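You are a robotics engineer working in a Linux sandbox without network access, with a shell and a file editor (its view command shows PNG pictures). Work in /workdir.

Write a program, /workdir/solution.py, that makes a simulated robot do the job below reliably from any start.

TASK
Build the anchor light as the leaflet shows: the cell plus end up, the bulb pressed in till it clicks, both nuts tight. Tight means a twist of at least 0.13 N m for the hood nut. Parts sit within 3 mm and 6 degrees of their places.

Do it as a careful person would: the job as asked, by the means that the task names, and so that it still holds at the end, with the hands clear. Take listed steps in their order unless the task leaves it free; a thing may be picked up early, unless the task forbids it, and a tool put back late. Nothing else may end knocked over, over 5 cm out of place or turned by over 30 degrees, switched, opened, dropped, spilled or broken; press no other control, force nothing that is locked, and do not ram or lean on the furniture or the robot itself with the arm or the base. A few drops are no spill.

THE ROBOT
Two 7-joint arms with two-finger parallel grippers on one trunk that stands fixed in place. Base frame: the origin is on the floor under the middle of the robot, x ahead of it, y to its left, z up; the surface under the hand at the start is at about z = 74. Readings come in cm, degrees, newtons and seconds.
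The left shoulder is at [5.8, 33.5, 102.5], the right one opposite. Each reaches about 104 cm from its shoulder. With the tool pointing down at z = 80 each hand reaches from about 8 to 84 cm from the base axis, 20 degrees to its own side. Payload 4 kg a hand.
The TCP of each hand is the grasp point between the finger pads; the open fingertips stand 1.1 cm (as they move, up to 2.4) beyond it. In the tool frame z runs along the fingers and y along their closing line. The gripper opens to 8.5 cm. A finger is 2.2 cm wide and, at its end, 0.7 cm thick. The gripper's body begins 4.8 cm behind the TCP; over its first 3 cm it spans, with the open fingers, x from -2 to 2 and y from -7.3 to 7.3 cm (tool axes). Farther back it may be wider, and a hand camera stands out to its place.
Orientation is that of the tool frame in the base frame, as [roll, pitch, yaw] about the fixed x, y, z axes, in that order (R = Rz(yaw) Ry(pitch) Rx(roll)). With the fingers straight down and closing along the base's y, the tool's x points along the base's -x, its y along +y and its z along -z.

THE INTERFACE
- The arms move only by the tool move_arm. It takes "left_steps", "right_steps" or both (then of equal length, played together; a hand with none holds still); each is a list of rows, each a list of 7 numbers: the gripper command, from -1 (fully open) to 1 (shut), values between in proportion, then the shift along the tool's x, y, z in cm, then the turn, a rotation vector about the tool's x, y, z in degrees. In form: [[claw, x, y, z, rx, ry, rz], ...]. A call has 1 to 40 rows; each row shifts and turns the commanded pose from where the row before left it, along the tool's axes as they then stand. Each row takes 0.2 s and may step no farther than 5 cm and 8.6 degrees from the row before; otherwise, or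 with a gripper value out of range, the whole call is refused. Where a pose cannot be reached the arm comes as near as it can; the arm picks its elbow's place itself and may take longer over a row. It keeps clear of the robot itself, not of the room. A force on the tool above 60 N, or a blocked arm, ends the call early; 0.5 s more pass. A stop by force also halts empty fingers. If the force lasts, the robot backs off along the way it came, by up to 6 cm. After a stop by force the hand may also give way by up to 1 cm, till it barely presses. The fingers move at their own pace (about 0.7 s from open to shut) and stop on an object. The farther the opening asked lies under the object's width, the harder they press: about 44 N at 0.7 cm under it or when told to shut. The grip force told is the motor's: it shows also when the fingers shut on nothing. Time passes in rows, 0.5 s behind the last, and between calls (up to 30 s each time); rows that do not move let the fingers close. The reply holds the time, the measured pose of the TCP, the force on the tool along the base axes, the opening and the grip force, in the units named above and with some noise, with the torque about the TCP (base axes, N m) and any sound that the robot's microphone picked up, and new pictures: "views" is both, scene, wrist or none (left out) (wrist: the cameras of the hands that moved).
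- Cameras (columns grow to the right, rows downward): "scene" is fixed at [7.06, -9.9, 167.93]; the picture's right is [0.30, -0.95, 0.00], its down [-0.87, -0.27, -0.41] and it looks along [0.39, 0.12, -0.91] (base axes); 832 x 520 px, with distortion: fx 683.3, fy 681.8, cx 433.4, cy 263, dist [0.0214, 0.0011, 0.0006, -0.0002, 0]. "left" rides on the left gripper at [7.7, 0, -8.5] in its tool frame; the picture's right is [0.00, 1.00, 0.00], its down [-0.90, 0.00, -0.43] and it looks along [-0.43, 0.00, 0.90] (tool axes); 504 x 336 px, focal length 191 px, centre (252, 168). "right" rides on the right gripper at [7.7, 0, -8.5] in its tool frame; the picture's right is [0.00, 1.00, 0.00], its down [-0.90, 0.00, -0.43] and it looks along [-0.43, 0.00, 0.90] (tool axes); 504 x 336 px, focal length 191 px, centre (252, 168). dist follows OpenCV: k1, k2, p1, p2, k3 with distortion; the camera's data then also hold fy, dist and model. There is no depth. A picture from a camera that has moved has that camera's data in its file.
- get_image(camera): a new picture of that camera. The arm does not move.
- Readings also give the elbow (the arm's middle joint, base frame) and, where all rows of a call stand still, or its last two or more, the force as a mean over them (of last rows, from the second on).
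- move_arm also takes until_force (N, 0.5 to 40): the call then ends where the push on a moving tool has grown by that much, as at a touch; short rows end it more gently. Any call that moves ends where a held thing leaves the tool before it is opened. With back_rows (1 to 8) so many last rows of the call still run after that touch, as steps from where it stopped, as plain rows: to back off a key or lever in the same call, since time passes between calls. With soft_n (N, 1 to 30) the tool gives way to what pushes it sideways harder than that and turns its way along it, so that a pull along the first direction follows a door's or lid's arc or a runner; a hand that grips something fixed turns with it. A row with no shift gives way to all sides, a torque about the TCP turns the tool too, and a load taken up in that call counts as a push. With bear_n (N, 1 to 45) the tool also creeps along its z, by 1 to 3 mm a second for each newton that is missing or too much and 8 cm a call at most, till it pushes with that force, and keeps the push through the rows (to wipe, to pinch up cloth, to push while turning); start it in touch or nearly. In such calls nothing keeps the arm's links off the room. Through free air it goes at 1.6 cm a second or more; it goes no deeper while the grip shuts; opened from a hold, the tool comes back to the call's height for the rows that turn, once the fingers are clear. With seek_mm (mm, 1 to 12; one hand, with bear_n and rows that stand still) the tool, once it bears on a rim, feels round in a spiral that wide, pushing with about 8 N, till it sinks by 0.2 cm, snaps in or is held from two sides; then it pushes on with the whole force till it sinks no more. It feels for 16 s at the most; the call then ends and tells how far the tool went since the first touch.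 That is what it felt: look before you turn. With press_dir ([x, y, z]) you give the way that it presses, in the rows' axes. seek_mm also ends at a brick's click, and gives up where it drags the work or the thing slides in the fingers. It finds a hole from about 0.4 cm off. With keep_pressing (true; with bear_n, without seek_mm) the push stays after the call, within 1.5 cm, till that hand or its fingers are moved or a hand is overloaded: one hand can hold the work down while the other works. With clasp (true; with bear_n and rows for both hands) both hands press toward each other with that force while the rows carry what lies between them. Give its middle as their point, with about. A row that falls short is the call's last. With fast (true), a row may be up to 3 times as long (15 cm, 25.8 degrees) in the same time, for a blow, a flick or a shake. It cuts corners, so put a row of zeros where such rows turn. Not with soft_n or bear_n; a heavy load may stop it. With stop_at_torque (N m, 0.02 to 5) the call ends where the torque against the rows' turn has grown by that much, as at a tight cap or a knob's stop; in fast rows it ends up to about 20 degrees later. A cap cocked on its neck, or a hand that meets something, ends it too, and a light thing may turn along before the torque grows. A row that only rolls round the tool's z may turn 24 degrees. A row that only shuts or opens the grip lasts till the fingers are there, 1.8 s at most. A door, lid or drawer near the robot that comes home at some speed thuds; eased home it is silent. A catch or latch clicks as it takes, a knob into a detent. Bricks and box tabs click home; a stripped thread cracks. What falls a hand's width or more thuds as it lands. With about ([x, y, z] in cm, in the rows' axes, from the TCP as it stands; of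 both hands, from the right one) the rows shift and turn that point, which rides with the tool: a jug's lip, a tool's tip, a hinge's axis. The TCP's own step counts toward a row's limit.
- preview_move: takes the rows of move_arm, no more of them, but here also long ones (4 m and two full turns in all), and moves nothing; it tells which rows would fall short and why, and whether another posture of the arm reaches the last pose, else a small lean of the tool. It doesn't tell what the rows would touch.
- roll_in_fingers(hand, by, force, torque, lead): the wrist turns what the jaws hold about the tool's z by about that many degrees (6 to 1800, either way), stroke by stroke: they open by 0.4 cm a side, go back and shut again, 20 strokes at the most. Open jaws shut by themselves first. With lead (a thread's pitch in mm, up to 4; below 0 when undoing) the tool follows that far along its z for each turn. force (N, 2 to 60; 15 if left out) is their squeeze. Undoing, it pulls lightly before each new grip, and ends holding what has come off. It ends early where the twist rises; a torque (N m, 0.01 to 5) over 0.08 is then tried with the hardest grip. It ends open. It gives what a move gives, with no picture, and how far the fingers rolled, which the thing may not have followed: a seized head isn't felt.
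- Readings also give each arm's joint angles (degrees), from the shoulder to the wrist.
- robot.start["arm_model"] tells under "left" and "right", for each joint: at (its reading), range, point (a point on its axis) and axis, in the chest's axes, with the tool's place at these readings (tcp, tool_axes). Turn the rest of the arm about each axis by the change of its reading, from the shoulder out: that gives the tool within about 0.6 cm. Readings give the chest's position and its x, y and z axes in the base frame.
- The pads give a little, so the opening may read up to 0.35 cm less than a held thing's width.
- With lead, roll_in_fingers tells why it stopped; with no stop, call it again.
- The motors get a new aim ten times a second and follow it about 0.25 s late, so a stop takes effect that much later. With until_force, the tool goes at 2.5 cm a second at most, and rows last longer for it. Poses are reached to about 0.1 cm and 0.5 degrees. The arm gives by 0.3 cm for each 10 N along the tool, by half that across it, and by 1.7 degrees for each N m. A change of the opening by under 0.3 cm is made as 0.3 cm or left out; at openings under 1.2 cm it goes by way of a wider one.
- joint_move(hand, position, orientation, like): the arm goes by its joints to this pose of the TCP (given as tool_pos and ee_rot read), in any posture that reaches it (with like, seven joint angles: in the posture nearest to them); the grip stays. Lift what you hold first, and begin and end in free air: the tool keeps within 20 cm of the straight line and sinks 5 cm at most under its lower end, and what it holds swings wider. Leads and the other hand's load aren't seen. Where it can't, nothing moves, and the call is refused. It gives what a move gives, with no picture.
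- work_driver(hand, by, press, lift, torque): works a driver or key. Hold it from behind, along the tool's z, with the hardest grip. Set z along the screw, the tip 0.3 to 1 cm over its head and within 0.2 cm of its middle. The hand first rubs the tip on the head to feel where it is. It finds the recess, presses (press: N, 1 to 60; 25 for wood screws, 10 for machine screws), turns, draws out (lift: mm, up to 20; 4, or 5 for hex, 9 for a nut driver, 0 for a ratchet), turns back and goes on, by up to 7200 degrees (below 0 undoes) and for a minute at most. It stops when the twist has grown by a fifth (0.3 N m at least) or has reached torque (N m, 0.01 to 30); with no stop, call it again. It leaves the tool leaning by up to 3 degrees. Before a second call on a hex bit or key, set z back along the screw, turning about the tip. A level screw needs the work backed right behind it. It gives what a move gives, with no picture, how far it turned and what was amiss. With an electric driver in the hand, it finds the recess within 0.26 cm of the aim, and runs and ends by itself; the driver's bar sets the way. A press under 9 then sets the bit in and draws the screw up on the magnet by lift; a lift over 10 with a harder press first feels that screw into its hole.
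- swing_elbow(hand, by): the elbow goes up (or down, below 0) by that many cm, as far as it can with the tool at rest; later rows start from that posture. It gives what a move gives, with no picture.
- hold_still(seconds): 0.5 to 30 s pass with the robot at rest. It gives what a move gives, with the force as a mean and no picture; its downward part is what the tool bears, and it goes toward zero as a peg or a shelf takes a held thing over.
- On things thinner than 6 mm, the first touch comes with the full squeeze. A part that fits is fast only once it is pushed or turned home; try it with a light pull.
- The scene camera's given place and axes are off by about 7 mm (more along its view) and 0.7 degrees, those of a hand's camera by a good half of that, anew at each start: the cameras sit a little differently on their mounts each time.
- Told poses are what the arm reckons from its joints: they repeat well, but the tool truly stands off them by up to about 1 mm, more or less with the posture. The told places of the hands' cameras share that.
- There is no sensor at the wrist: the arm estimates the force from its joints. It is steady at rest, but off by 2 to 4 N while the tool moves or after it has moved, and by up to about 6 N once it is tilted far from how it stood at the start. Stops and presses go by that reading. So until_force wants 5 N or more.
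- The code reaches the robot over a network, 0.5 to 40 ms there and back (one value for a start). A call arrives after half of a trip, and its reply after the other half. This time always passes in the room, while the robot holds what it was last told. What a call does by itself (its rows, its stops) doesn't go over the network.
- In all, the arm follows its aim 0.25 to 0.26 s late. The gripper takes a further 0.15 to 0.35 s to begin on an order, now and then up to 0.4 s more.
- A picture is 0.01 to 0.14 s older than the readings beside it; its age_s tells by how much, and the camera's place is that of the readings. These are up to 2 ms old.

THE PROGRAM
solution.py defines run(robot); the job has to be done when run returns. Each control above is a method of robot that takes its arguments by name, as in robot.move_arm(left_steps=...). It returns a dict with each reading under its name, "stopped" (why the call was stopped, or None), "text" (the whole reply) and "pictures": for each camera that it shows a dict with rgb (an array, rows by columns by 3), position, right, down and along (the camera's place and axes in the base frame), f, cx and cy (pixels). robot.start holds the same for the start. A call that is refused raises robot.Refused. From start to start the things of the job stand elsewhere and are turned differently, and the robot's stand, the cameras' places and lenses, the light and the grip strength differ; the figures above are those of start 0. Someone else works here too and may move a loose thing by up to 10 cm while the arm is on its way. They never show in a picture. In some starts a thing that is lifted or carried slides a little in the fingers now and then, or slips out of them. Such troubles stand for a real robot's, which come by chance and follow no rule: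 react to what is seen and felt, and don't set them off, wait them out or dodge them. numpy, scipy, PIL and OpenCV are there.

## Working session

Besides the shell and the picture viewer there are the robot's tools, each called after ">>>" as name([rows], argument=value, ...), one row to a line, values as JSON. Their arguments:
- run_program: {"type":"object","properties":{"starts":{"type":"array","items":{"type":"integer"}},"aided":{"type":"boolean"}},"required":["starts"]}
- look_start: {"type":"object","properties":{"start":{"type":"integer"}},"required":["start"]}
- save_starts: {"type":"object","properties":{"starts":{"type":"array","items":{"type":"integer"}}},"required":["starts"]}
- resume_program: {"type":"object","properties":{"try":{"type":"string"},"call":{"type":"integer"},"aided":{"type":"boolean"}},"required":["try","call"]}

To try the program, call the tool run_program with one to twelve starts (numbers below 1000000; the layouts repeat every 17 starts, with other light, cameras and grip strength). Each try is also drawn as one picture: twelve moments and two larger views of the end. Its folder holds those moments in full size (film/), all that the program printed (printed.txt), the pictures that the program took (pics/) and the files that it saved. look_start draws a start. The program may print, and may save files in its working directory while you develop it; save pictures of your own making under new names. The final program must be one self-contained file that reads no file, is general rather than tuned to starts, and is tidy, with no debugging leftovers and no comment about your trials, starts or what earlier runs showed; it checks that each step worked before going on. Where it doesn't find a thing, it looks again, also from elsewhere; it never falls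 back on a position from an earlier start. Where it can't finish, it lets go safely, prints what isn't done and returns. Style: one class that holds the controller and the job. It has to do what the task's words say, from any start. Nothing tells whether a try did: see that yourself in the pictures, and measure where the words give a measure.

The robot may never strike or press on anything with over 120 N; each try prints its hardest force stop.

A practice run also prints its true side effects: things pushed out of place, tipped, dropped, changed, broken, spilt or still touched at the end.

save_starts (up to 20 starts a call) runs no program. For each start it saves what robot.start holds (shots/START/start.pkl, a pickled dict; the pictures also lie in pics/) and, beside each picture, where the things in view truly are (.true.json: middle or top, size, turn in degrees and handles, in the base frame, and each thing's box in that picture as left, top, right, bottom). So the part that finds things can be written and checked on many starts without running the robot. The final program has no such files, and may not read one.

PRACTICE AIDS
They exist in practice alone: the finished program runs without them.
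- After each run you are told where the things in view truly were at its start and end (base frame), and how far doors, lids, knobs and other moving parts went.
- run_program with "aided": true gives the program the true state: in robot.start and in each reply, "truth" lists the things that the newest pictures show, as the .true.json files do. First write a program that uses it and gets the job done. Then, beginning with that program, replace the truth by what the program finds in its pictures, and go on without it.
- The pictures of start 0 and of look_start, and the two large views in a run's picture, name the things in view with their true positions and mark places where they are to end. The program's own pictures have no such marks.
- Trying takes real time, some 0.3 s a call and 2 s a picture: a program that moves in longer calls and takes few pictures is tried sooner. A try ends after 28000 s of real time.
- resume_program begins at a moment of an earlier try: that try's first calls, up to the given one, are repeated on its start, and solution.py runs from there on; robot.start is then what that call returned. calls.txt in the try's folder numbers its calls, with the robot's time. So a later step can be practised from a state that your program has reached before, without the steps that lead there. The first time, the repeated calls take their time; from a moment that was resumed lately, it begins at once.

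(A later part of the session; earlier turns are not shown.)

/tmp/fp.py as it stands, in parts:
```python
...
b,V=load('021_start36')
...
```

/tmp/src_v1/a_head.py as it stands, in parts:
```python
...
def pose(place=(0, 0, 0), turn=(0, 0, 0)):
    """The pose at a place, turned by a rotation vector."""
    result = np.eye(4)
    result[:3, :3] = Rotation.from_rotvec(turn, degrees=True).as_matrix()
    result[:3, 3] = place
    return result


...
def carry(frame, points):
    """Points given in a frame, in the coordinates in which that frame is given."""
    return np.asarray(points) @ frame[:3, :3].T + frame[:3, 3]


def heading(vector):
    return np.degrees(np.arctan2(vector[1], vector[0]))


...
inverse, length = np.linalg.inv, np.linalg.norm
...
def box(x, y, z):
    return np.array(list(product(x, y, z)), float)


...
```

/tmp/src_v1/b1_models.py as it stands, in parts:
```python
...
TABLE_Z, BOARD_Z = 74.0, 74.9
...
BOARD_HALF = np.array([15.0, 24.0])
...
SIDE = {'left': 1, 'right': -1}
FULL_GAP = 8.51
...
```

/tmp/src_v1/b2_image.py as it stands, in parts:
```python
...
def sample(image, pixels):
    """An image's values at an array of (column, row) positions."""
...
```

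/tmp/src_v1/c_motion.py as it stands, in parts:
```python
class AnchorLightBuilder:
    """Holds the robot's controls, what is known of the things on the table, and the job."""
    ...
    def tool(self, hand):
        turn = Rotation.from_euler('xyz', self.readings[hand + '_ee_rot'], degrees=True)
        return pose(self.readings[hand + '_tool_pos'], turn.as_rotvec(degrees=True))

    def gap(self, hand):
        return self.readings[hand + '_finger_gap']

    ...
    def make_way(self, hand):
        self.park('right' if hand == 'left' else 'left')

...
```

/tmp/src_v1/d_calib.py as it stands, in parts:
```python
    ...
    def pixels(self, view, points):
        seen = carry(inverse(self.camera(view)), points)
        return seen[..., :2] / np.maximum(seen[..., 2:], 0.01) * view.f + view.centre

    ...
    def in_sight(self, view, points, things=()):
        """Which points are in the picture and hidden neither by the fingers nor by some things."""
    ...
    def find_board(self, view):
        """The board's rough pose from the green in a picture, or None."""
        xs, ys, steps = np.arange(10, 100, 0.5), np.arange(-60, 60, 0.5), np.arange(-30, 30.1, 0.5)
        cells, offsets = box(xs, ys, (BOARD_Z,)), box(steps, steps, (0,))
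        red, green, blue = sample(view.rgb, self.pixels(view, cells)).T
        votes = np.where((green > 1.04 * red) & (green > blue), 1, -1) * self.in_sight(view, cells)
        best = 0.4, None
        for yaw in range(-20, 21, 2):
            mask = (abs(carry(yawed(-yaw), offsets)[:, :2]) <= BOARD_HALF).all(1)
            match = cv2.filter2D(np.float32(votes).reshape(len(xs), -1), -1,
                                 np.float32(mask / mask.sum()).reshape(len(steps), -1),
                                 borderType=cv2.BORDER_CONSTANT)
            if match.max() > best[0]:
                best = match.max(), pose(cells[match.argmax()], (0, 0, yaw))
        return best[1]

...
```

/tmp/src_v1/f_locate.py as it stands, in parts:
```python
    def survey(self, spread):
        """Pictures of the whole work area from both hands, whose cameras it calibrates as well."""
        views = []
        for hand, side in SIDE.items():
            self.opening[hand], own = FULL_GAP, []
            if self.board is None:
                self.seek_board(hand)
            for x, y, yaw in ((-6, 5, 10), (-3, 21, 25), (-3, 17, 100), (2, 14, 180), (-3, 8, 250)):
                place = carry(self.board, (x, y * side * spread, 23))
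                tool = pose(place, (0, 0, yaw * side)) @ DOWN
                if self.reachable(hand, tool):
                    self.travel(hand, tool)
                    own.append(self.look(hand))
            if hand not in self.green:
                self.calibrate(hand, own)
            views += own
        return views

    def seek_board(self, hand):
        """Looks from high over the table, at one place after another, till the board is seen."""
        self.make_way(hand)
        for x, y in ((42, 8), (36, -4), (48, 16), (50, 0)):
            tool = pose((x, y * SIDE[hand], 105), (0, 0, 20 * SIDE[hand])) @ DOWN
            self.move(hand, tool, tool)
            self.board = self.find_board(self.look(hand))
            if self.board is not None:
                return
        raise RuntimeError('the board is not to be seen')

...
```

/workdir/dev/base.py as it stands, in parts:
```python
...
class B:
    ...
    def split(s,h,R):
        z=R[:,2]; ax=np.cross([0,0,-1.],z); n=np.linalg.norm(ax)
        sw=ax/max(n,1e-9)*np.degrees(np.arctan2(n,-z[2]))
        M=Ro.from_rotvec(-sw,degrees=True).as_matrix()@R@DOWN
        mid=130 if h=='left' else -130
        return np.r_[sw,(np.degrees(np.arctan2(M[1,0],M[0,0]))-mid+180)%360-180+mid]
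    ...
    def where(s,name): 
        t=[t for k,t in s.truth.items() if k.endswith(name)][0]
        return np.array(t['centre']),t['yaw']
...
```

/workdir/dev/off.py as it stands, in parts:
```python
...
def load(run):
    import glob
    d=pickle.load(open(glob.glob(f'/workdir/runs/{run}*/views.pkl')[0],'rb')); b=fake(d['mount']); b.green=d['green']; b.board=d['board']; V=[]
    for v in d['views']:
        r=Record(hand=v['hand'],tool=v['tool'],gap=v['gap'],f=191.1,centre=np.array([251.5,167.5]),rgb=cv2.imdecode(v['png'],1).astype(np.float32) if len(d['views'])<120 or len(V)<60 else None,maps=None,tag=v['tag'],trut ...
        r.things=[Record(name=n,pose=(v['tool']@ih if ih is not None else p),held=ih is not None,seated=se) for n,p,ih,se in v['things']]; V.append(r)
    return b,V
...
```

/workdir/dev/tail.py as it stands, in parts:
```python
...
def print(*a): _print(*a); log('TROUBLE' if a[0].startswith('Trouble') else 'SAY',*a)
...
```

>>> resume_program(try="025_start103", call=308, aided=true)

```text
start 103: the program ran to its end; ended at 949 s after 267 calls; force stops 0; side effects: none; picture: runs/031_start103/film.png
truly, at the start (base frame, cm): blue cell middle [37.3, -1.0, 77.9], turned -167.0 degrees; lamp deck middle [48.0, 13.0, 76.9], turned -158.0 degrees; ribbed lens middle [38.2, -17.6, 78.0], turned -53.0 degrees; lamp hood middle [43.3, -29.2, 75.8], turned -21.0 degrees; yellow bulb middle [47.9, 21.1, 75.8], turned -46.0 degrees; hood nut middle [65.5, -4.8, 75.9], turned 56.0 degrees; hood nut middle [61.6, 6.2, 75.9], turned 60.0 degrees; anchor light base middle [51.5, 0.0, 82.4], turned -90.0 degrees; anchor light kit board middle [51.5, 0.0, 74.8], turned -90.0 degrees
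truly, at the end (base frame, cm): lamp deck middle [51.5, 0.0, 81.9], turned 89.0 degrees; ribbed lens middle [51.5, 0.1, 85.2], turned -44.0 degrees; lamp hood middle [51.5, 0.0, 89.6], turned -91.0 degrees; hood nut middle [51.4, -4.1, 89.7], turned 1.0 degrees; hood nut middle [51.5, 4.1, 89.7], turned 71.0 degrees; anchor light base middle [51.5, 0.0, 82.4], turned -91.0 degrees; anchor light kit board middle [51.5, 0.0, 74.8], turned -90.0 degrees; anchor light leaflet middle [79.5, 0.9, 87.3], turned -94.0 degrees
tq 0.06 turned 0.6 True -22.0
tq 0.06 turned 13.0 True -35.0
tq 0.06 turned 1.1 True -36.0
tq 0.06 turned 0.5 True -37.0
tq 0.09 turned 1.0 True -38.0
tq 0.09 turned 0.7 True -39.0
tq 0.13 turned 2.3 True -41.0
tq 0.13 turned 19.5 False -61.0
tq 0.13 turned 19.8 False -81.0
tq 0.13 turned 2.9 True -83.0
tq 0.13 turned 5.4 True -88.0
tq 0.13 turned 9.7 True -98.0
tq 0.13 turned 1.1 True -99.0
tq 0.13 turned 7.4 True -107.0
tq 0.13 turned 1.0 True -108.0
tq 0.13 turned 1.3 True -109.0
tq 0.16 turned 19.9 False -129.0
tq 0.16 turned 0.8 True -130.0
tq 0.16 turned 1.5 True -131.0
tq 0.2 turned 19.7 False -151.0
tq 0.2 turned 19.8 False -170.0
tq 0.2 turned 5.7 True -175.0
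tq 0.2 turned 2.2 True -177.0
tq 0.2 turned 2.0 True -178.0
tq 0.24 turned 19.9 False 164.0
tq 0.24 turned 4.2 True 161.0
tq 0.24 turned 3.6 True 158.0
tq 0.24 turned 18.3 True 141.0
tq 0.24 turned 2.0 True 140.0
tq 0.24 turned 2.7 True 138.0
tq 0.27 turned 13.8 True 126.0
tq 0.27 turned 8.2 True 119.0
tq 0.27 turned 1.4 True 119.0
tq 0.27 turned 3.1 True 117.0
tq 0.32 turned 3.3 True 115.0
tq 0.32 turned 19.5 False 98.0
tq 0.32 turned 5.4 True 94.0
tq 0.32 turned 8.6 True 87.0
tq 0.32 turned 14.3 True 75.0
tq 0.32 turned 2.8 True 74.0
tq 0.32 turned 1.5 True 74.0
tq 0.37 turned 2.2 True 74.0
tq 0.37 turned 2.5 True 73.0
tq 0.45 turned 4.4 True 71.0
```

```bash
cd /workdir; cp /tmp/final_v1.py solution.py; cat runs/031_start103/printed.txt
```

```text
tq 0.06 turned 0.6 True -22.0
tq 0.06 turned 13.0 True -35.0
tq 0.06 turned 1.1 True -36.0
tq 0.06 turned 0.5 True -37.0
tq 0.09 turned 1.0 True -38.0
tq 0.09 turned 0.7 True -39.0
tq 0.13 turned 2.3 True -41.0
tq 0.13 turned 19.5 False -61.0
tq 0.13 turned 19.8 False -81.0
tq 0.13 turned 2.9 True -83.0
tq 0.13 turned 5.4 True -88.0
tq 0.13 turned 9.7 True -98.0
tq 0.13 turned 1.1 True -99.0
tq 0.13 turned 7.4 True -107.0
tq 0.13 turned 1.0 True -108.0
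tq 0.13 turned 1.3 True -109.0
tq 0.16 turned 19.9 False -129.0
tq 0.16 turned 0.8 True -130.0
tq 0.16 turned 1.5 True -131.0
tq 0.2 turned 19.7 False -151.0
tq 0.2 turned 19.8 False -170.0
tq 0.2 turned 5.7 True -175.0
tq 0.2 turned 2.2 True -177.0
tq 0.2 turned 2.0 True -178.0
tq 0.24 turned 19.9 False 164.0
tq 0.24 turned 4.2 True 161.0
tq 0.24 turned 3.6 True 158.0
tq 0.24 turned 18.3 True 141.0
tq 0.24 turned 2.0 True 140.0
tq 0.24 turned 2.7 True 138.0
tq 0.27 turned 13.8 True 126.0
tq 0.27 turned 8.2 True 119.0
tq 0.27 turned 1.4 True 119.0
tq 0.27 turned 3.1 True 117.0
tq 0.32 turned 3.3 True 115.0
tq 0.32 turned 19.5 False 98.0
tq 0.32 turned 5.4 True 94.0
tq 0.32 turned 8.6 True 87.0
tq 0.32 turned 14.3 True 75.0
tq 0.32 turned 2.8 True 74.0
tq 0.32 turned 1.5 True 74.0
tq 0.37 turned 2.2 True 74.0
tq 0.37 turned 2.5 True 73.0
tq 0.45 turned 4.4 True 71.0
```

```bash
cd /workdir; cmp solution.py /tmp/final_v1.py && cmp solution.py runs/025_start102/solution.py && echo same
```

```text
same
```

>>> run_program(starts=[108,109,110,111,112,113])

```text
start 108: the program ran to its end; ended at 935 s after 441 calls; force stops 0; side effects: none; picture: runs/032_start108/film.png
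truly, at the start (base frame, cm): blue cell middle [52.7, 9.9, 77.9], turned -174.0 degrees; lamp deck middle [65.4, 8.9, 76.9], turned -79.0 degrees; ribbed lens middle [51.2, -35.9, 77.1], turned 24.0 degrees; lamp hood middle [38.3, -3.7, 76.7], turned -66.0 degrees; yellow bulb middle [39.8, 15.2, 75.8], turned -109.0 degrees; hood nut middle [57.8, -8.6, 75.9], turned 31.0 degrees; hood nut middle [56.1, -15.3, 75.9], turned 75.0 degrees; anchor light base middle [51.5, -5.0, 82.4], turned -90.0 degrees; anchor light kit board middle [51.5, -5.0, 74.8], turned -90.0 degrees; anchor light leaflet middle [81.0, -5.0, 87.3], turned -90.0 degrees
truly, at the end (base frame, cm): lamp deck middle [51.5, -5.1, 81.9], turned -91.0 degrees; ribbed lens middle [51.4, -5.1, 85.2], turned 53.0 degrees; lamp hood middle [51.4, -5.0, 89.6], turned -91.0 degrees; yellow bulb middle [51.5, -5.1, 84.5], turned -180.0 degrees; hood nut middle [51.5, -0.9, 89.7], turned -26.0 degrees; hood nut middle [51.5, -9.1, 89.7], turned 146.0 degrees
Trouble: the right arm stopped: stopped in row 6 (right hand): the held thing left the tool; the commanded pose is now the measured one.
Trouble: the right arm stopped: stopped in row 5 (right hand): the held thing left the tool; the commanded pose is now the measured one.
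Trouble: the right arm stopped: stopped in row 6 (right hand): the held thing left the tool; the commanded pose is now the measured one.
The anchor light is built.

start 109: the program ran to its end; ended at 889 s after 430 calls; force stops 0; side effects: none; picture: runs/032_start109/film.png
truly, at the start (base frame, cm): blue cell middle [27.8, 6.7, 77.9], turned 111.0 degrees; lamp deck middle [49.0, 20.0, 76.9], turned 104.0 degrees; ribbed lens middle [30.1, -9.3, 78.0], turned -102.0 degrees; lamp hood middle [51.0, -13.4, 76.7], turned 127.0 degrees; yellow bulb middle [35.6, 27.2, 75.8], turned 152.0 degrees; hood nut middle [53.9, -3.6, 75.9], turned -172.0 degrees; hood nut middle [41.1, -8.9, 75.9], turned 111.0 degrees; anchor light leaflet middle [69.4, 6.1, 87.3], turned -94.0 degrees; anchor light base middle [41.5, 5.0, 82.4], turned -90.0 degrees; anchor light kit board middle [41.5, 5.0, 74.8], turned -90.0 degrees
truly, at the end (base frame, cm): lamp deck middle [41.5, 5.1, 81.9], turned 89.0 degrees; ribbed lens middle [41.5, 5.1, 85.2], turned -103.0 degrees; lamp hood middle [41.5, 5.0, 89.6], turned 89.0 degrees; hood nut middle [41.4, 0.9, 89.7], turned -5.0 degrees; hood nut middle [41.5, 9.1, 89.7], turned -151.0 degrees
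Trouble: the nut has been moved.
The anchor light is built.

start 110: the program ran to its end; ended at 50 s after 42 calls; force stops 0; side effects: none; picture: runs/032_start110/film.png
truly, at the start (base frame, cm): blue cell middle [35.6, 10.2, 77.9], turned -112.0 degrees; lamp deck middle [45.9, 14.5, 76.9], turned -175.0 degrees; ribbed lens middle [35.8, 1.4, 78.0], turned -105.0 degrees; lamp hood middle [54.9, -12.7, 76.7], turned -151.0 degrees; yellow bulb middle [47.7, 27.3, 74.9], turned 53.0 degrees; hood nut middle [42.5, -31.8, 75.0], turned -167.0 degrees; hood nut middle [41.5, -23.2, 75.9], turned -38.0 degrees; anchor light base middle [46.5, 0.0, 82.4], turned -90.0 degrees; anchor light kit board middle [46.5, 0.0, 74.8], turned -90.0 degrees; anchor light leaflet middle [73.8, 0.6, 87.3], turned -93.0 degrees
truly, at the end (base frame, cm): blue cell middle [35.6, 10.2, 77.9], turned -112.0 degrees; lamp deck middle [45.9, 14.5, 76.9], turned -175.0 degrees; ribbed lens middle [35.8, 1.4, 78.0], turned -105.0 degrees; lamp hood middle [54.9, -12.7, 76.7], turned -151.0 degrees; yellow bulb middle [47.7, 27.3, 74.9], turned 53.0 degrees; hood nut middle [42.5, -31.8, 75.0], turned -167.0 degrees; hood nut middle [41.5, -23.2, 75.9], turned -38.0 degrees
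Trouble: the board is not to be seen.
Trouble: the board is not to be seen.
Trouble: the board is not to be seen.
Stopping: the base is not to be found in its nest on the board. Not done: putting in the cell, putting in the deck, putting in the bulb, putting in the lens, putting in the hood, putting in the nut, putting in the nut, tightening the nuts.

start 111: the program ran to its end; ended at 779 s after 351 calls; force stops 0; side effects: none; picture: runs/032_start111/film.png
truly, at the start (base frame, cm): blue cell middle [40.9, 18.5, 77.9], turned -179.0 degrees; lamp deck middle [64.1, 21.9, 76.9], turned 167.0 degrees; ribbed lens middle [43.8, -10.9, 78.0], turned 91.0 degrees; lamp hood middle [64.1, 7.5, 76.7], turned 39.0 degrees; yellow bulb middle [55.5, 28.1, 75.8], turned -62.0 degrees; hood nut middle [47.6, -27.8, 75.0], turned 25.0 degrees; hood nut middle [65.5, -3.1, 75.9], turned 136.0 degrees; anchor light base middle [51.5, 5.0, 82.4], turned -90.0 degrees; anchor light kit board middle [51.5, 5.0, 74.8], turned -90.0 degrees; anchor light leaflet middle [81.0, 5.0, 87.3], turned -90.0 degrees
truly, at the end (base frame, cm): lamp deck middle [51.4, 4.9, 81.9], turned 89.0 degrees; ribbed lens middle [51.4, 4.9, 85.2], turned 95.0 degrees; lamp hood middle [51.5, 4.9, 89.6], turned 89.0 degrees; hood nut middle [51.4, 0.9, 89.7], turned 19.0 degrees; hood nut middle [51.5, 9.1, 89.7], turned 157.0 degrees
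Trouble: the left arm stopped: stopped in row 5 (left hand): the held thing left the tool; the commanded pose is now the measured one.
The anchor light is built.

start 112: the program ran to its end; ended at 718 s after 314 calls; force stops 0; side effects: none; picture: runs/032_start112/film.png
truly, at the start (base frame, cm): blue cell middle [41.1, 5.0, 77.9], turned -16.0 degrees; lamp deck middle [33.0, 10.1, 76.9], turned 106.0 degrees; ribbed lens middle [55.1, -15.4, 78.0], turned -78.0 degrees; lamp hood middle [41.7, -37.8, 75.8], turned 153.0 degrees; yellow bulb middle [43.6, 15.0, 75.8], turned -105.0 degrees; hood nut middle [57.7, -28.8, 75.9], turned 117.0 degrees; hood nut middle [61.0, 0.9, 75.9], turned -160.0 degrees; anchor light base middle [46.5, -5.0, 82.4], turned -90.0 degrees; anchor light kit board middle [46.5, -5.0, 74.8], turned -90.0 degrees; anchor light leaflet middle [75.5, -9.4, 87.3], turned -89.0 degrees
truly, at the end (base frame, cm): lamp deck middle [46.5, -4.8, 81.9], turned 90.0 degrees; ribbed lens middle [46.5, -4.8, 85.2], turned -58.0 degrees; lamp hood middle [46.6, -4.9, 89.6], turned 90.0 degrees; hood nut middle [46.5, -9.0, 89.7], turned 150.0 degrees; hood nut middle [46.5, -0.8, 89.7], turned -75.0 degrees
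The anchor light is built.

start 113: the program ran to its end; ended at 789 s after 362 calls; force stops 0; side effects: none; picture: runs/032_start113/film.png
truly, at the start (base frame, cm): blue cell middle [21.6, 21.1, 75.6], turned -88.0 degrees; lamp deck middle [52.2, 21.0, 76.9], turned 161.0 degrees; ribbed lens middle [28.1, 12.7, 78.0], turned -89.0 degrees; lamp hood middle [53.5, -7.4, 76.7], turned -47.0 degrees; yellow bulb middle [39.0, 28.2, 75.8], turned 103.0 degrees; hood nut middle [38.9, -6.4, 75.9], turned 13.0 degrees; hood nut middle [28.1, 1.4, 75.9], turned 35.0 degrees; anchor light base middle [41.5, 10.0, 82.4], turned -90.0 degrees; anchor light kit board middle [41.5, 10.0, 74.8], turned -90.0 degrees; anchor light leaflet middle [71.0, 10.0, 87.3], turned -90.0 degrees
truly, at the end (base frame, cm): lamp deck middle [41.5, 10.2, 81.9], turned 90.0 degrees; ribbed lens middle [41.5, 10.2, 85.2], turned -101.0 degrees; lamp hood middle [41.5, 10.1, 89.6], turned -91.0 degrees; hood nut middle [41.5, 14.2, 89.7], turned 63.0 degrees; hood nut middle [41.5, 6.0, 89.7], turned -40.0 degrees
Trouble: the left arm stopped: stopped in row 6 (left hand): the held thing left the tool; the commanded pose is now the measured one.
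The anchor light is built.
```

```bash
cd /workdir; ls runs/032_start110/pics | grep png | tr '\n' ' '; cat runs/032_start110/pics/008_left.json; python3 - <<'E'
import cv2,glob,numpy as np
f=sorted(glob.glob('/workdir/runs/032_start110/pics/*_left.png'))[:5]+['/workdir/runs/032_start110/pics/000_right.png']
ims=[cv2.imread(x) for x in f]
cv2.imwrite('/tmp/s110.png',np.vstack([np.hstack(ims[:3]),np.hstack(ims[3:6])]))
E
```

```text
000_left.png 000_right.png 000_scene.png 008_left.png 012_left.png 015_left.png 019_left.png 022_left.png 026_left.png 029_left.png 033_left.png 036_left.png 040_left.png 043_left.png 047_left.png {"position": [34.7, 5.44, 113.52], "right": [-0.3419, 0.9397, 0.0009], "down": [0.8497, 0.3087, 0.4274], "along": [0.4014, 0.1469, -0.9041], "f": 191.1, "cx": 252.0, "cy": 168.0, "age_s": 0.043}
```

View /tmp/s110.png

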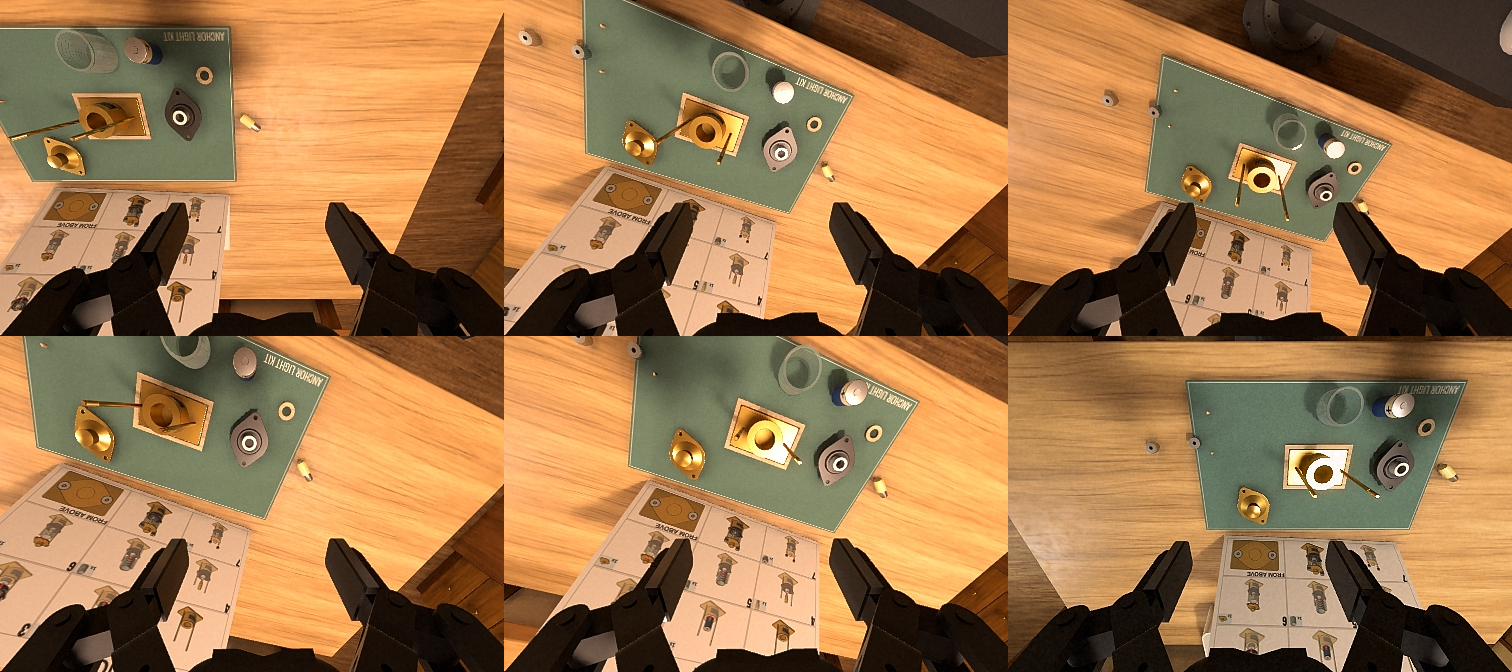

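```bash
cd /workdir; python3 - <<'E'
import cv2,numpy as np
for n,(x,y) in (('008_left',(130,80)),('000_right',(240,90))):
    im=cv2.imread(f'runs/032_start110/pics/{n}.png')[...,::-1]; m=np.median(im[y-10:y+10,x-10:x+10].reshape(-1,3),0); print(n,m,m[1]/m[0])
E
ls shots/0 shots/0/pics; cat dev/dat.py; df -h /workdir | tail -1
```

```text
008_left [116. 124.  94.] 1.0689655172413792
000_right [101. 120.  99.] 1.188118811881188
shots/0:
pics
start.pkl

shots/0/pics:
000_left.json
000_left.png
000_left.true.json
000_right.json
000_right.png
000_right.true.json
000_scene.json
000_scene.png
000_scene.true.json
import glob,pickle,sys,time,numpy as np,cv2
np.set_printoptions(precision=2,suppress=True,linewidth=200)
FILES={int(f.split('start')[1].split('/')[0]):f for f in glob.glob('/workdir/runs/01[456]_start*/views.pkl')}
def data(s): return pickle.load(open(FILES[s],'rb'))['views']
def sheet(ims,cols,out='/tmp/m.png',labels=None):
    h=max(i.shape[0] for i in ims);w=max(i.shape[1] for i in ims)
    W=np.zeros((h*((len(ims)+cols-1)//cols),w*cols,3),np.uint8)
    for k,i in enumerate(ims):
        i=np.ascontiguousarray(i if i.ndim==3 else np.dstack([i]*3)).astype(np.uint8).copy()
        if labels: cv2.putText(i,str(labels[k]),(2,11),0,0.38,(255,0,255),1)
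        W[k//cols*h:k//cols*h+i.shape[0],k%cols*w:k%cols*w+i.shape[1]]=i
    cv2.imwrite(out,W[:,:,::-1])
/dev/vda        252G  3.5G   78G   5% /
```

>>> save_starts(starts=[110,1001,1002,1003,1004,1005,1006,1007,1008,1009,1010,1011,1012,1013,1014,1015,1016,1017,1018,1019])

```text
shots/110: start.pkl, pics/000_scene.true.json, pics/000_right.true.json, pics/000_left.true.json
shots/1001: start.pkl, pics/000_scene.true.json, pics/000_right.true.json, pics/000_left.true.json
shots/1002: start.pkl, pics/000_scene.true.json, pics/000_right.true.json, pics/000_left.true.json
shots/1003: start.pkl, pics/000_scene.true.json, pics/000_right.true.json, pics/000_left.true.json
shots/1004: start.pkl, pics/000_scene.true.json, pics/000_right.true.json, pics/000_left.true.json
shots/1005: start.pkl, pics/000_scene.true.json, pics/000_right.true.json, pics/000_left.true.json
shots/1006: start.pkl, pics/000_scene.true.json, pics/000_right.true.json, pics/000_left.true.json
shots/1007: start.pkl, pics/000_scene.true.json, pics/000_right.true.json, pics/000_left.true.json
shots/1008: start.pkl, pics/000_scene.true.json, pics/000_right.true.json, pics/000_left.true.json
shots/1009: start.pkl, pics/000_scene.true.json, pics/000_right.true.json, pics/000_left.true.json
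shots/1010: start.pkl, pics/000_scene.true.json, pics/000_right.true.json, pics/000_left.true.json
shots/1011: start.pkl, pics/000_scene.true.json, pics/000_right.true.json, pics/000_left.true.json
shots/1012: start.pkl, pics/000_scene.true.json, pics/000_right.true.json, pics/000_left.true.json
shots/1013: start.pkl, pics/000_scene.true.json, pics/000_right.true.json, pics/000_left.true.json
shots/1014: start.pkl, pics/000_scene.true.json, pics/000_right.true.json, pics/000_left.true.json
shots/1015: start.pkl, pics/000_scene.true.json, pics/000_right.true.json, pics/000_left.true.json
shots/1016: start.pkl, pics/000_scene.true.json, pics/000_right.true.json, pics/000_left.true.json
shots/1017: start.pkl, pics/000_scene.true.json, pics/000_right.true.json, pics/000_left.true.json
shots/1018: start.pkl, pics/000_scene.true.json, pics/000_right.true.json, pics/000_left.true.json
shots/1019: start.pkl, pics/000_scene.true.json, pics/000_right.true.json, pics/000_left.true.json
```

>>> save_starts(starts=[1020,1021,1022,1023,1024,1025,1026,1027,1028,1029,1030,1031,1032,1033,1034,1035,1036,1037,1038,1039])

```text
shots/1020: start.pkl, pics/000_scene.true.json, pics/000_right.true.json, pics/000_left.true.json
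shots/1021: start.pkl, pics/000_scene.true.json, pics/000_right.true.json, pics/000_left.true.json
shots/1022: start.pkl, pics/000_scene.true.json, pics/000_right.true.json, pics/000_left.true.json
shots/1023: start.pkl, pics/000_scene.true.json, pics/000_right.true.json, pics/000_left.true.json
shots/1024: start.pkl, pics/000_scene.true.json, pics/000_right.true.json, pics/000_left.true.json
shots/1025: start.pkl, pics/000_scene.true.json, pics/000_right.true.json, pics/000_left.true.json
shots/1026: start.pkl, pics/000_scene.true.json, pics/000_right.true.json, pics/000_left.true.json
shots/1027: start.pkl, pics/000_scene.true.json, pics/000_right.true.json, pics/000_left.true.json
shots/1028: start.pkl, pics/000_scene.true.json, pics/000_right.true.json, pics/000_left.true.json
shots/1029: start.pkl, pics/000_scene.true.json, pics/000_right.true.json, pics/000_left.true.json
shots/1030: start.pkl, pics/000_scene.true.json, pics/000_right.true.json, pics/000_left.true.json
shots/1031: start.pkl, pics/000_scene.true.json, pics/000_right.true.json, pics/000_left.true.json
shots/1032: start.pkl, pics/000_scene.true.json, pics/000_right.true.json, pics/000_left.true.json
shots/1033: start.pkl, pics/000_scene.true.json, pics/000_right.true.json, pics/000_left.true.json
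shots/1034: start.pkl, pics/000_scene.true.json, pics/000_right.true.json, pics/000_left.true.json
shots/1035: start.pkl, pics/000_scene.true.json, pics/000_right.true.json, pics/000_left.true.json
shots/1036: start.pkl, pics/000_scene.true.json, pics/000_right.true.json, pics/000_left.true.json
shots/1037: start.pkl, pics/000_scene.true.json, pics/000_right.true.json, pics/000_left.true.json
shots/1038: start.pkl, pics/000_scene.true.json, pics/000_right.true.json, pics/000_left.true.json
shots/1039: start.pkl, pics/000_scene.true.json, pics/000_right.true.json, pics/000_left.true.json
```

>>> save_starts(starts=[1040,1041,1042,1043,1044,1045,1046,1047,1048,1049,1050,1051,1052,1053,1054,1055,1056,1057,1058,1059])

```text
shots/1040: start.pkl, pics/000_scene.true.json, pics/000_right.true.json, pics/000_left.true.json
shots/1041: start.pkl, pics/000_scene.true.json, pics/000_right.true.json, pics/000_left.true.json
shots/1042: start.pkl, pics/000_scene.true.json, pics/000_right.true.json, pics/000_left.true.json
shots/1043: start.pkl, pics/000_scene.true.json, pics/000_right.true.json, pics/000_left.true.json
shots/1044: start.pkl, pics/000_scene.true.json, pics/000_right.true.json, pics/000_left.true.json
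shots/1045: start.pkl, pics/000_scene.true.json, pics/000_right.true.json, pics/000_left.true.json
shots/1046: start.pkl, pics/000_scene.true.json, pics/000_right.true.json, pics/000_left.true.json
shots/1047: start.pkl, pics/000_scene.true.json, pics/000_right.true.json, pics/000_left.true.json
shots/1048: start.pkl, pics/000_scene.true.json, pics/000_right.true.json, pics/000_left.true.json
shots/1049: start.pkl, pics/000_scene.true.json, pics/000_right.true.json, pics/000_left.true.json
shots/1050: start.pkl, pics/000_scene.true.json, pics/000_right.true.json, pics/000_left.true.json
shots/1051: start.pkl, pics/000_scene.true.json, pics/000_right.true.json, pics/000_left.true.json
shots/1052: start.pkl, pics/000_scene.true.json, pics/000_right.true.json, pics/000_left.true.json
shots/1053: start.pkl, pics/000_scene.true.json, pics/000_right.true.json, pics/000_left.true.json
shots/1054: start.pkl, pics/000_scene.true.json, pics/000_right.true.json, pics/000_left.true.json
shots/1055: start.pkl, pics/000_scene.true.json, pics/000_right.true.json, pics/000_left.true.json
shots/1056: start.pkl, pics/000_scene.true.json, pics/000_right.true.json, pics/000_left.true.json
shots/1057: start.pkl, pics/000_scene.true.json, pics/000_right.true.json, pics/000_left.true.json
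shots/1058: start.pkl, pics/000_scene.true.json, pics/000_right.true.json, pics/000_left.true.json
shots/1059: start.pkl, pics/000_scene.true.json, pics/000_right.true.json, pics/000_left.true.json
```

>>> save_starts(starts=[1060,1061,1062,1063,1064,1065,1066,1067,1068,1069,1070,1071,1072,1073,1074,1075,1076,1077,1078,1079])

```text
shots/1060: start.pkl, pics/000_scene.true.json, pics/000_right.true.json, pics/000_left.true.json
shots/1061: start.pkl, pics/000_scene.true.json, pics/000_right.true.json, pics/000_left.true.json
shots/1062: start.pkl, pics/000_scene.true.json, pics/000_right.true.json, pics/000_left.true.json
shots/1063: start.pkl, pics/000_scene.true.json, pics/000_right.true.json, pics/000_left.true.json
shots/1064: start.pkl, pics/000_scene.true.json, pics/000_right.true.json, pics/000_left.true.json
shots/1065: start.pkl, pics/000_scene.true.json, pics/000_right.true.json, pics/000_left.true.json
shots/1066: start.pkl, pics/000_scene.true.json, pics/000_right.true.json, pics/000_left.true.json
shots/1067: start.pkl, pics/000_scene.true.json, pics/000_right.true.json, pics/000_left.true.json
shots/1068: start.pkl, pics/000_scene.true.json, pics/000_right.true.json, pics/000_left.true.json
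shots/1069: start.pkl, pics/000_scene.true.json, pics/000_right.true.json, pics/000_left.true.json
shots/1070: start.pkl, pics/000_scene.true.json, pics/000_right.true.json, pics/000_left.true.json
shots/1071: start.pkl, pics/000_scene.true.json, pics/000_right.true.json, pics/000_left.true.json
shots/1072: start.pkl, pics/000_scene.true.json, pics/000_right.true.json, pics/000_left.true.json
shots/1073: start.pkl, pics/000_scene.true.json, pics/000_right.true.json, pics/000_left.true.json
shots/1074: start.pkl, pics/000_scene.true.json, pics/000_right.true.json, pics/000_left.true.json
shots/1075: start.pkl, pics/000_scene.true.json, pics/000_right.true.json, pics/000_left.true.json
shots/1076: start.pkl, pics/000_scene.true.json, pics/000_right.true.json, pics/000_left.true.json
shots/1077: start.pkl, pics/000_scene.true.json, pics/000_right.true.json, pics/000_left.true.json
shots/1078: start.pkl, pics/000_scene.true.json, pics/000_right.true.json, pics/000_left.true.json
shots/1079: start.pkl, pics/000_scene.true.json, pics/000_right.true.json, pics/000_left.true.json
```

>>> save_starts(starts=[1080,1081,1082,1083,1084,1085,1086,1087,1088,1089,1090,1091,1092,1093,1094,1095,1096,1097,1098,1099])

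```text
shots/1080: start.pkl, pics/000_scene.true.json, pics/000_right.true.json, pics/000_left.true.json
shots/1081: start.pkl, pics/000_scene.true.json, pics/000_right.true.json, pics/000_left.true.json
shots/1082: start.pkl, pics/000_scene.true.json, pics/000_right.true.json, pics/000_left.true.json
shots/1083: start.pkl, pics/000_scene.true.json, pics/000_right.true.json, pics/000_left.true.json
shots/1084: start.pkl, pics/000_scene.true.json, pics/000_right.true.json, pics/000_left.true.json
shots/1085: start.pkl, pics/000_scene.true.json, pics/000_right.true.json, pics/000_left.true.json
shots/1086: start.pkl, pics/000_scene.true.json, pics/000_right.true.json, pics/000_left.true.json
shots/1087: start.pkl, pics/000_scene.true.json, pics/000_right.true.json, pics/000_left.true.json
shots/1088: start.pkl, pics/000_scene.true.json, pics/000_right.true.json, pics/000_left.true.json
shots/1089: start.pkl, pics/000_scene.true.json, pics/000_right.true.json, pics/000_left.true.json
shots/1090: start.pkl, pics/000_scene.true.json, pics/000_right.true.json, pics/000_left.true.json
shots/1091: start.pkl, pics/000_scene.true.json, pics/000_right.true.json, pics/000_left.true.json
shots/1092: start.pkl, pics/000_scene.true.json, pics/000_right.true.json, pics/000_left.true.json
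shots/1093: start.pkl, pics/000_scene.true.json, pics/000_right.true.json, pics/000_left.true.json
shots/1094: start.pkl, pics/000_scene.true.json, pics/000_right.true.json, pics/000_left.true.json
shots/1095: start.pkl, pics/000_scene.true.json, pics/000_right.true.json, pics/000_left.true.json
shots/1096: start.pkl, pics/000_scene.true.json, pics/000_right.true.json, pics/000_left.true.json
shots/1097: start.pkl, pics/000_scene.true.json, pics/000_right.true.json, pics/000_left.true.json
shots/1098: start.pkl, pics/000_scene.true.json, pics/000_right.true.json, pics/000_left.true.json
shots/1099: start.pkl, pics/000_scene.true.json, pics/000_right.true.json, pics/000_left.true.json
```

```bash
cd /workdir; cat shots/110/pics/000_left.true.json | head -c 700; echo; cat > /tmp/cast.py <<'E'
exec(open('/workdir/dev/off.py').read())
import json
class R:
    class Refused(Exception): pass
rows=[]
for d in sorted(os.listdir('/workdir/shots'),key=int):
    r=R(); r.start=pickle.load(open(f'/workdir/shots/{d}/start.pkl','rb')); b=AnchorLightBuilder(r)
    T=[t for c in('scene','left','right') for t in (lambda j: j if isinstance(j,list) else j['things'])(json.load(open(f'/workdir/shots/{d}/pics/000_{c}.true.json')))]
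    tb=[t for t in T if t['name'].endswith('kit board')]
    if not tb: print(d,'no board'); continue
    c=tb[0].get('centre') or tb[0]['middle']; b.board=pose((c[0],c[1],BOARD_Z))
    for h in SIDE:
        p=r.start['pictures'][h]; v=Record(hand=h,tool=b.tool(h),gap=b.gap(h),f=p['f'],centre=np.array([p['cx'],p['cy']])-.5,rgb=p['rgb'].astype(np.float32),maps=None)
        field=carry(b.board,box(*[np.linspace(-.9,.9,40)]*2,(0,))*(*BOARD_HALF,0)); s=b.in_sight(v,field)
        if s.mean()<.3: continue
        px=b.pixels(v,field)[s]; col=sample(v.rgb,px); g=np.median(col,0)
        hp=v.rgb-cv2.GaussianBlur(v.rgb,(0,0),1.5); noise=1.48*np.median(abs(sample(hp,px.round())[:,1]))
        gr=cv2.cvtColor(v.rgb,cv2.COLOR_RGB2GRAY); g1=cv2.GaussianBlur(gr,(0,0),.6); g2=cv2.GaussianBlur(gr,(0,0),2.5)
        m=lambda a:np.hypot(cv2.Sobel(a,-1,1,0),cv2.Sobel(a,-1,0,1))
        sharp=np.percentile(m(g1),99.5)/np.percentile(m(g2),99.5)
        rows.append((int(d),h,s.mean(),*g,g[1]/g[0],g[1]/g[2],noise,sharp,(v.rgb[...,0]>247).mean(),(v.rgb>247).all(2).mean()))
pickle.dump(rows,open('/tmp/cast.pkl','wb')); print(len(rows))
A=np.array([r[2:] for r in rows])
for i,n in enumerate('seen R G B g/r g/b noise sharp clipR clipAll'.split()):
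    o=np.argsort(A[:,i]); print(n,np.percentile(A[:,i],(0,5,50,95,100)),'low',[f'{rows[k][0]}{rows[k][1][0]}' for k in o[:4]],'high',[f'{rows[k][0]}{rows[k][1][0]}' for k in o[::-1][:4]])
print([r for r in rows if r[0]==110])
E
OMP_NUM_THREADS=1 python3 /tmp/cast.py
```

```text
{"time_s": 0.0, "things": [{"name": "blue cell", "centre": [35.6, 10.2, 77.9], "size": [3.3, 3.3, 6.1], "yaw": -112.0, "tilt": 0, "foot_top_z": [74.9, 81.0], "box": [124, 37, 163, 65]}, {"name": "lamp deck", "centre": [45.9, 14.5, 76.9], "size": [10.0, 6.9, 4.0], "yaw": -175.0, "tilt": 0, "foot_top_z": [74.9, 78.9], "box": [165, 88, 202, 141]}, {"name": "ribbed lens", "centre": [35.8, 1.4, 78.0], "size": [5.6, 5.6, 6.2], "yaw": -105.0, "tilt": 0, "foot_top_z": [74.9, 81.1], "box": [55, 29, 120, 73]}, {"name": "lamp hood", "centre": [54.9, -12.7, 76.7], "size": [10.0, 6.9, 3.6], "yaw": -151.0, "tilt": 0, "foot_top_z": [74.9, 78.5], "box": [44, 137, 86, 176]}, {"name": "yellow bulb", "centre":
234
seen [0.45 0.7  1.   1.   1.  ] low ['1065l', '12l', '11l', '1017r'] high ['1099r', '1098r', '1095r', '1088r']
R [ 78.36  88.59 102.26 115.5  125.71] low ['1039l', '1052r', '7l', '1015r'] high ['1032r', '1059l', '1056l', '1050r']
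G [ 94.5  106.9  123.61 141.32 155.76] low ['1039l', '7l', '1052r', '1015r'] high ['1032r', '1092r', '1059l', '1083r']
B [ 77.19  86.87 104.26 119.66 132.5 ] low ['7l', '1015r', '1052r', '1039l'] high ['1032r', '1092r', '1098l', '1069r']
g/r [1.04 1.15 1.21 1.29 1.34] low ['110l', '1093r', '1032l', '1086r'] high ['1097r', '1077r', '1008r', '16r']
g/b [1.04 1.14 1.19 1.25 1.33] low ['5r', '1097r', '1011r', '1047r'] high ['110l', '1093r', '1086r', '5l']
noise [1.09 1.35 2.14 3.27 4.08] low ['1099l', '1045l', '1001l', '1073r'] high ['110r', '1021r', '1087r', '1031l']
sharp [1.87 2.04 2.46 2.86 2.96] low ['1099l', '1082l', '1072r', '5l'] high ['1005l', '14r', '110r', '1036r']
clipR [0.   0.   0.01 0.24 0.37] low ['0l', '1l', '7l', '5l'] high ['1056l', '1059l', '1066l', '13l']
clipAll [0.   0.   0.   0.   0.01] low ['0l', '1l', '2l', '4l'] high ['1025r', '1083r', '1r', '1050r']
[(110, 'left', np.float64(0.965), np.float32(111.38818), np.float32(115.80371), np.float32(86.84473), np.float32(1.0396409), np.float32(1.333457), np.float32(2.755446), np.float32(2.696627), np.float64(0.24085293839758126), np.float64(0.0)), (110, 'right', np.float64(1.0), np.float32(101.94922), np.float32(117.58594), np.float32(96.15625), np.float32(1.1533775), np.float32(1.2228632), np.float32(4.080354), np.float32(2.927826), np.float64(0.013197987528344671), np.float64(0.0012341742252456537))]
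```

```bash
cd /workdir; python3 - <<'E'
p='src/d_calib.py'; s=open(p).read()
old=s[s.index('        """The board\'s rough pose from the green in a picture, or None."""'):s.index('        best = 0.4, None')]
new='''        """The board's rough pose from the greenest part of a picture, or None."""
        xs, ys, steps = np.arange(10, 100, 0.5), np.arange(-60, 60, 0.5), np.arange(-30, 30.1, 0.5)
        cells, offsets = box(xs, ys, (BOARD_Z,)), box(steps, steps, (0,))
        red, green, _ = sample(cv2.GaussianBlur(view.rgb, (0, 0), 1), self.pixels(view, cells)).T
        seen, greenness = self.in_sight(view, cells), np.log((green + 8) / (red + 8))
        votes = np.where(greenness > np.percentile(greenness[seen], 93) - 0.1, 1, -1) * seen
'''
s=s.replace(old,new); open(p,'w').write(s)
p='src/f_locate.py'; s=open(p).read()
old=s[s.index('        views = []\n        for hand, side in SIDE.items():'):s.index('            for x, y, yaw in')]
new='''        views = []
        if self.board is None:
            self.seek_board()
        for hand, side in SIDE.items():
            self.opening[hand], own = FULL_GAP, []
'''
s=s.replace(old,new)
old=s[s.index('    def seek_board'):s.index('            tool = pose((x, y * SIDE')]
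new='''    def seek_board(self):
        """Looks from high over the table, at one place after another, till the board is seen."""
        for hand, (x, y) in product(SIDE, ((42, 8), (36, -4), (48, 16), (50, 0))):
            self.make_way(hand)
'''
s=s.replace(old,new); open(p,'w').write(s)
E
sed -n 1,32p src/f_locate.py
cat > /tmp/fb2.py <<'E'
exec(open('/workdir/dev/off.py').read())
import json,glob,re
from multiprocessing import Pool
cv2.setNumThreads(1)
class R: pass
def one(f):
    run=os.path.dirname(os.path.dirname(f)); s=int(run.split('start')[1])
    j=json.load(open(f[:-3]+'json')); rgb=cv2.imread(f)[...,::-1].astype(np.float32)
    T=json.load(open(f'/workdir/shots/{s%17}/pics/000_scene.true.json'))['things']+json.load(open(f'/workdir/shots/{s%17}/pics/000_right.true.json'))['things']+json.load(open(f'/workdir/shots/{s%17}/pics/000_left.true.json'))['things']
    c=[t for t in T if t['name'].endswith('kit board')][0]['centre']
    r=R(); r.start=pickle.load(open('/workdir/shots/0/start.pkl','rb')); b=AnchorLightBuilder(r)
    cam=np.eye(4); cam[:3]=np.array([j[k] for k in('right','down','along','position')]).T
    out=[]
    for gain in ((1,1,1),(1.2,1,.85),(.82,1,1.2),(.6,.6,.6),(1.5,1.5,1.5)):
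        v=Record(hand='left',tool=cam@inverse(b.mount['left']),gap=8.5,f=j['f'],centre=np.array([251.5,167.5]),rgb=np.clip(rgb*np.float32(gain),0,255),maps=None)
        p=b.find_board(v)
        out.append('NONE' if p is None else f'{length(p[:2,3]-c[:2]):.1f}/{heading(p[:,0]):.0f}')
    return f'{s} {os.path.basename(f)} '+' '.join(out)
fs=[sorted(glob.glob(d+'/pics/*_left.png'))[1] for d in sorted(glob.glob('/workdir/runs/02[0-5]_*')+glob.glob('/workdir/runs/032_*'))]+sorted(glob.glob('/workdir/runs/032_start110/pics/*_left.png'))[2:5]
with Pool(2) as P:
    for r in P.imap(one,fs): print(r)
E
OMP_NUM_THREADS=1 python3 /tmp/fb2.py
```

```text
    def survey(self, spread):
        """Pictures of the whole work area from both hands, whose cameras it calibrates as well."""
        views = []
        if self.board is None:
            self.seek_board()
        for hand, side in SIDE.items():
            self.opening[hand], own = FULL_GAP, []
            for x, y, yaw in ((-6, 5, 10), (-3, 21, 25), (-3, 17, 100), (2, 14, 180), (-3, 8, 250)):
                place = carry(self.board, (x, y * side * spread, 23))
                tool = pose(place, (0, 0, yaw * side)) @ DOWN
                if self.reachable(hand, tool):
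                    self.travel(hand, tool)
                    own.append(self.look(hand))
            if hand not in self.green:
                self.calibrate(hand, own)
            views += own
        return views

    def seek_board(self):
        """Looks from high over the table, at one place after another, till the board is seen."""
        for hand, (x, y) in product(SIDE, ((42, 8), (36, -4), (48, 16), (50, 0))):
            self.make_way(hand)
            tool = pose((x, y * SIDE[hand], 105), (0, 0, 20 * SIDE[hand])) @ DOWN
            self.move(hand, tool, tool)
            self.board = self.find_board(self.look(hand))
            if self.board is not None:
                return
        raise RuntimeError('the board is not to be seen')

    def take_stock(self):
        """Finds the board, the base and the parts; returns the parts in the leaflet's order."""
34 009_left.png 0.0/-2 0.0/-2 0.0/-2 0.0/-2 0.0/-2
35 009_left.png 1.1/-2 1.1/-2 0.7/-2 0.7/-2 1.1/-2
36 009_left.png 0.5/-2 0.5/-2 0.5/-2 0.5/-2 0.5/-2
37 008_left.png NONE NONE NONE NONE NONE
39 009_left.png 0.5/-2 0.5/-2 0.5/-2 0.5/-2 0.5/-2
52 009_left.png 0.5/2 0.5/2 0.5/2 0.5/2 0.5/2
36 009_left.png 0.5/-2 0.5/-2 0.5/-2 0.5/-2 0.5/-2
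37 008_left.png NONE NONE NONE NONE NONE
46 009_left.png 0.7/-2 0.7/-2 0.7/-2 0.7/-2 0.7/-2
48 009_left.png 0.5/2 0.5/2 0.5/2 0.5/2 0.5/2
38 008_left.png 0.0/-2 0.0/-2 0.0/-2 0.0/-2 0.0/-2
40 008_left.png 1.1/-2 1.4/-2 1.1/-2 1.1/-2 1.1/-2
41 009_left.png 0.5/-2 0.5/-2 0.5/-2 0.5/-2 0.5/-2
42 009_left.png 0.7/-2 0.7/-2 0.7/-2 0.7/-2 0.7/-2
43 009_left.png 0.5/-2 0.5/-2 0.5/-2 0.5/-2 0.5/-2
48 009_left.png 0.7/-2 0.5/-2 0.5/-2 0.5/-2 0.5/-2
44 008_left.png 1.4/-2 1.4/-2 1.4/-2 1.4/-2 1.4/-2
45 009_left.png 0.5/-2 0.5/-2 0.5/-2 0.5/-2 0.5/-2
47 009_left.png 0.5/2 0.5/2 0.7/2 0.7/2 0.7/-2
49 009_left.png 1.0/-2 1.0/-2 1.0/-2 1.0/-2 1.1/-2
50 009_left.png 0.5/-2 0.5/-2 0.5/-2 0.5/-2 0.5/-2
102 008_left.png NONE 0.5/-2 NONE 0.5/-2 NONE
103 009_left.png 0.5/-2 0.5/-2 0.5/-2 0.5/-2 0.5/-2
104 008_left.png 0.7/-2 0.7/-2 0.7/-2 0.7/-2 0.7/-2
105 009_left.png NONE 0.5/-2 0.5/-2 0.5/-2 NONE
106 009_left.png 0.7/-2 0.7/-2 0.7/-2 0.7/-2 0.5/-2
107 009_left.png 0.7/-2 0.7/-2 0.7/-2 0.7/-2 0.7/-2
108 009_left.png 0.7/-2 0.7/-2 0.7/-2 0.7/-2 1.4/-2
109 009_left.png 0.5/-2 0.5/-2 0.5/-2 0.5/-2 0.5/-2
110 008_left.png 0.5/-2 0.5/-2 0.5/-2 0.5/-2 30.6/8
111 009_left.png 0.5/2 0.0/2 0.5/2 0.5/2 0.5/2
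112 009_left.png 0.5/-2 0.5/-2 0.5/-2 0.5/-2 0.5/-2
113 009_left.png 0.5/-2 0.5/-2 0.5/-2 0.5/-2 0.5/-2
110 012_left.png 0.7/2 0.7/2 0.7/2 0.5/2 0.5/2
110 015_left.png NONE 1.0/-2 NONE NONE 35.5/-4
110 019_left.png 0.5/-2 0.5/-2 0.5/-2 0.5/-2 34.0/-18
```

```bash
cd /workdir; python3 - <<'E'
import cv2,numpy as np
fs=['runs/021_start37/pics/008_left.png','runs/025_start102/pics/008_left.png','runs/025_start105/pics/009_left.png']
top=[];bot=[]
for f in fs:
    im=cv2.imread(f); b=cv2.GaussianBlur(im.astype(np.float32),(0,0),1); g=np.log((b[...,1]+8)/(b[...,2]+8))
    top.append(im); bot.append(cv2.applyColorMap(np.uint8(np.clip((g+.4)/.8,0,1)*255),cv2.COLORMAP_TURBO))
cv2.imwrite('/tmp/g.png',np.vstack([np.hstack(top),np.hstack(bot)]))
E
```

```text
(no output)
```

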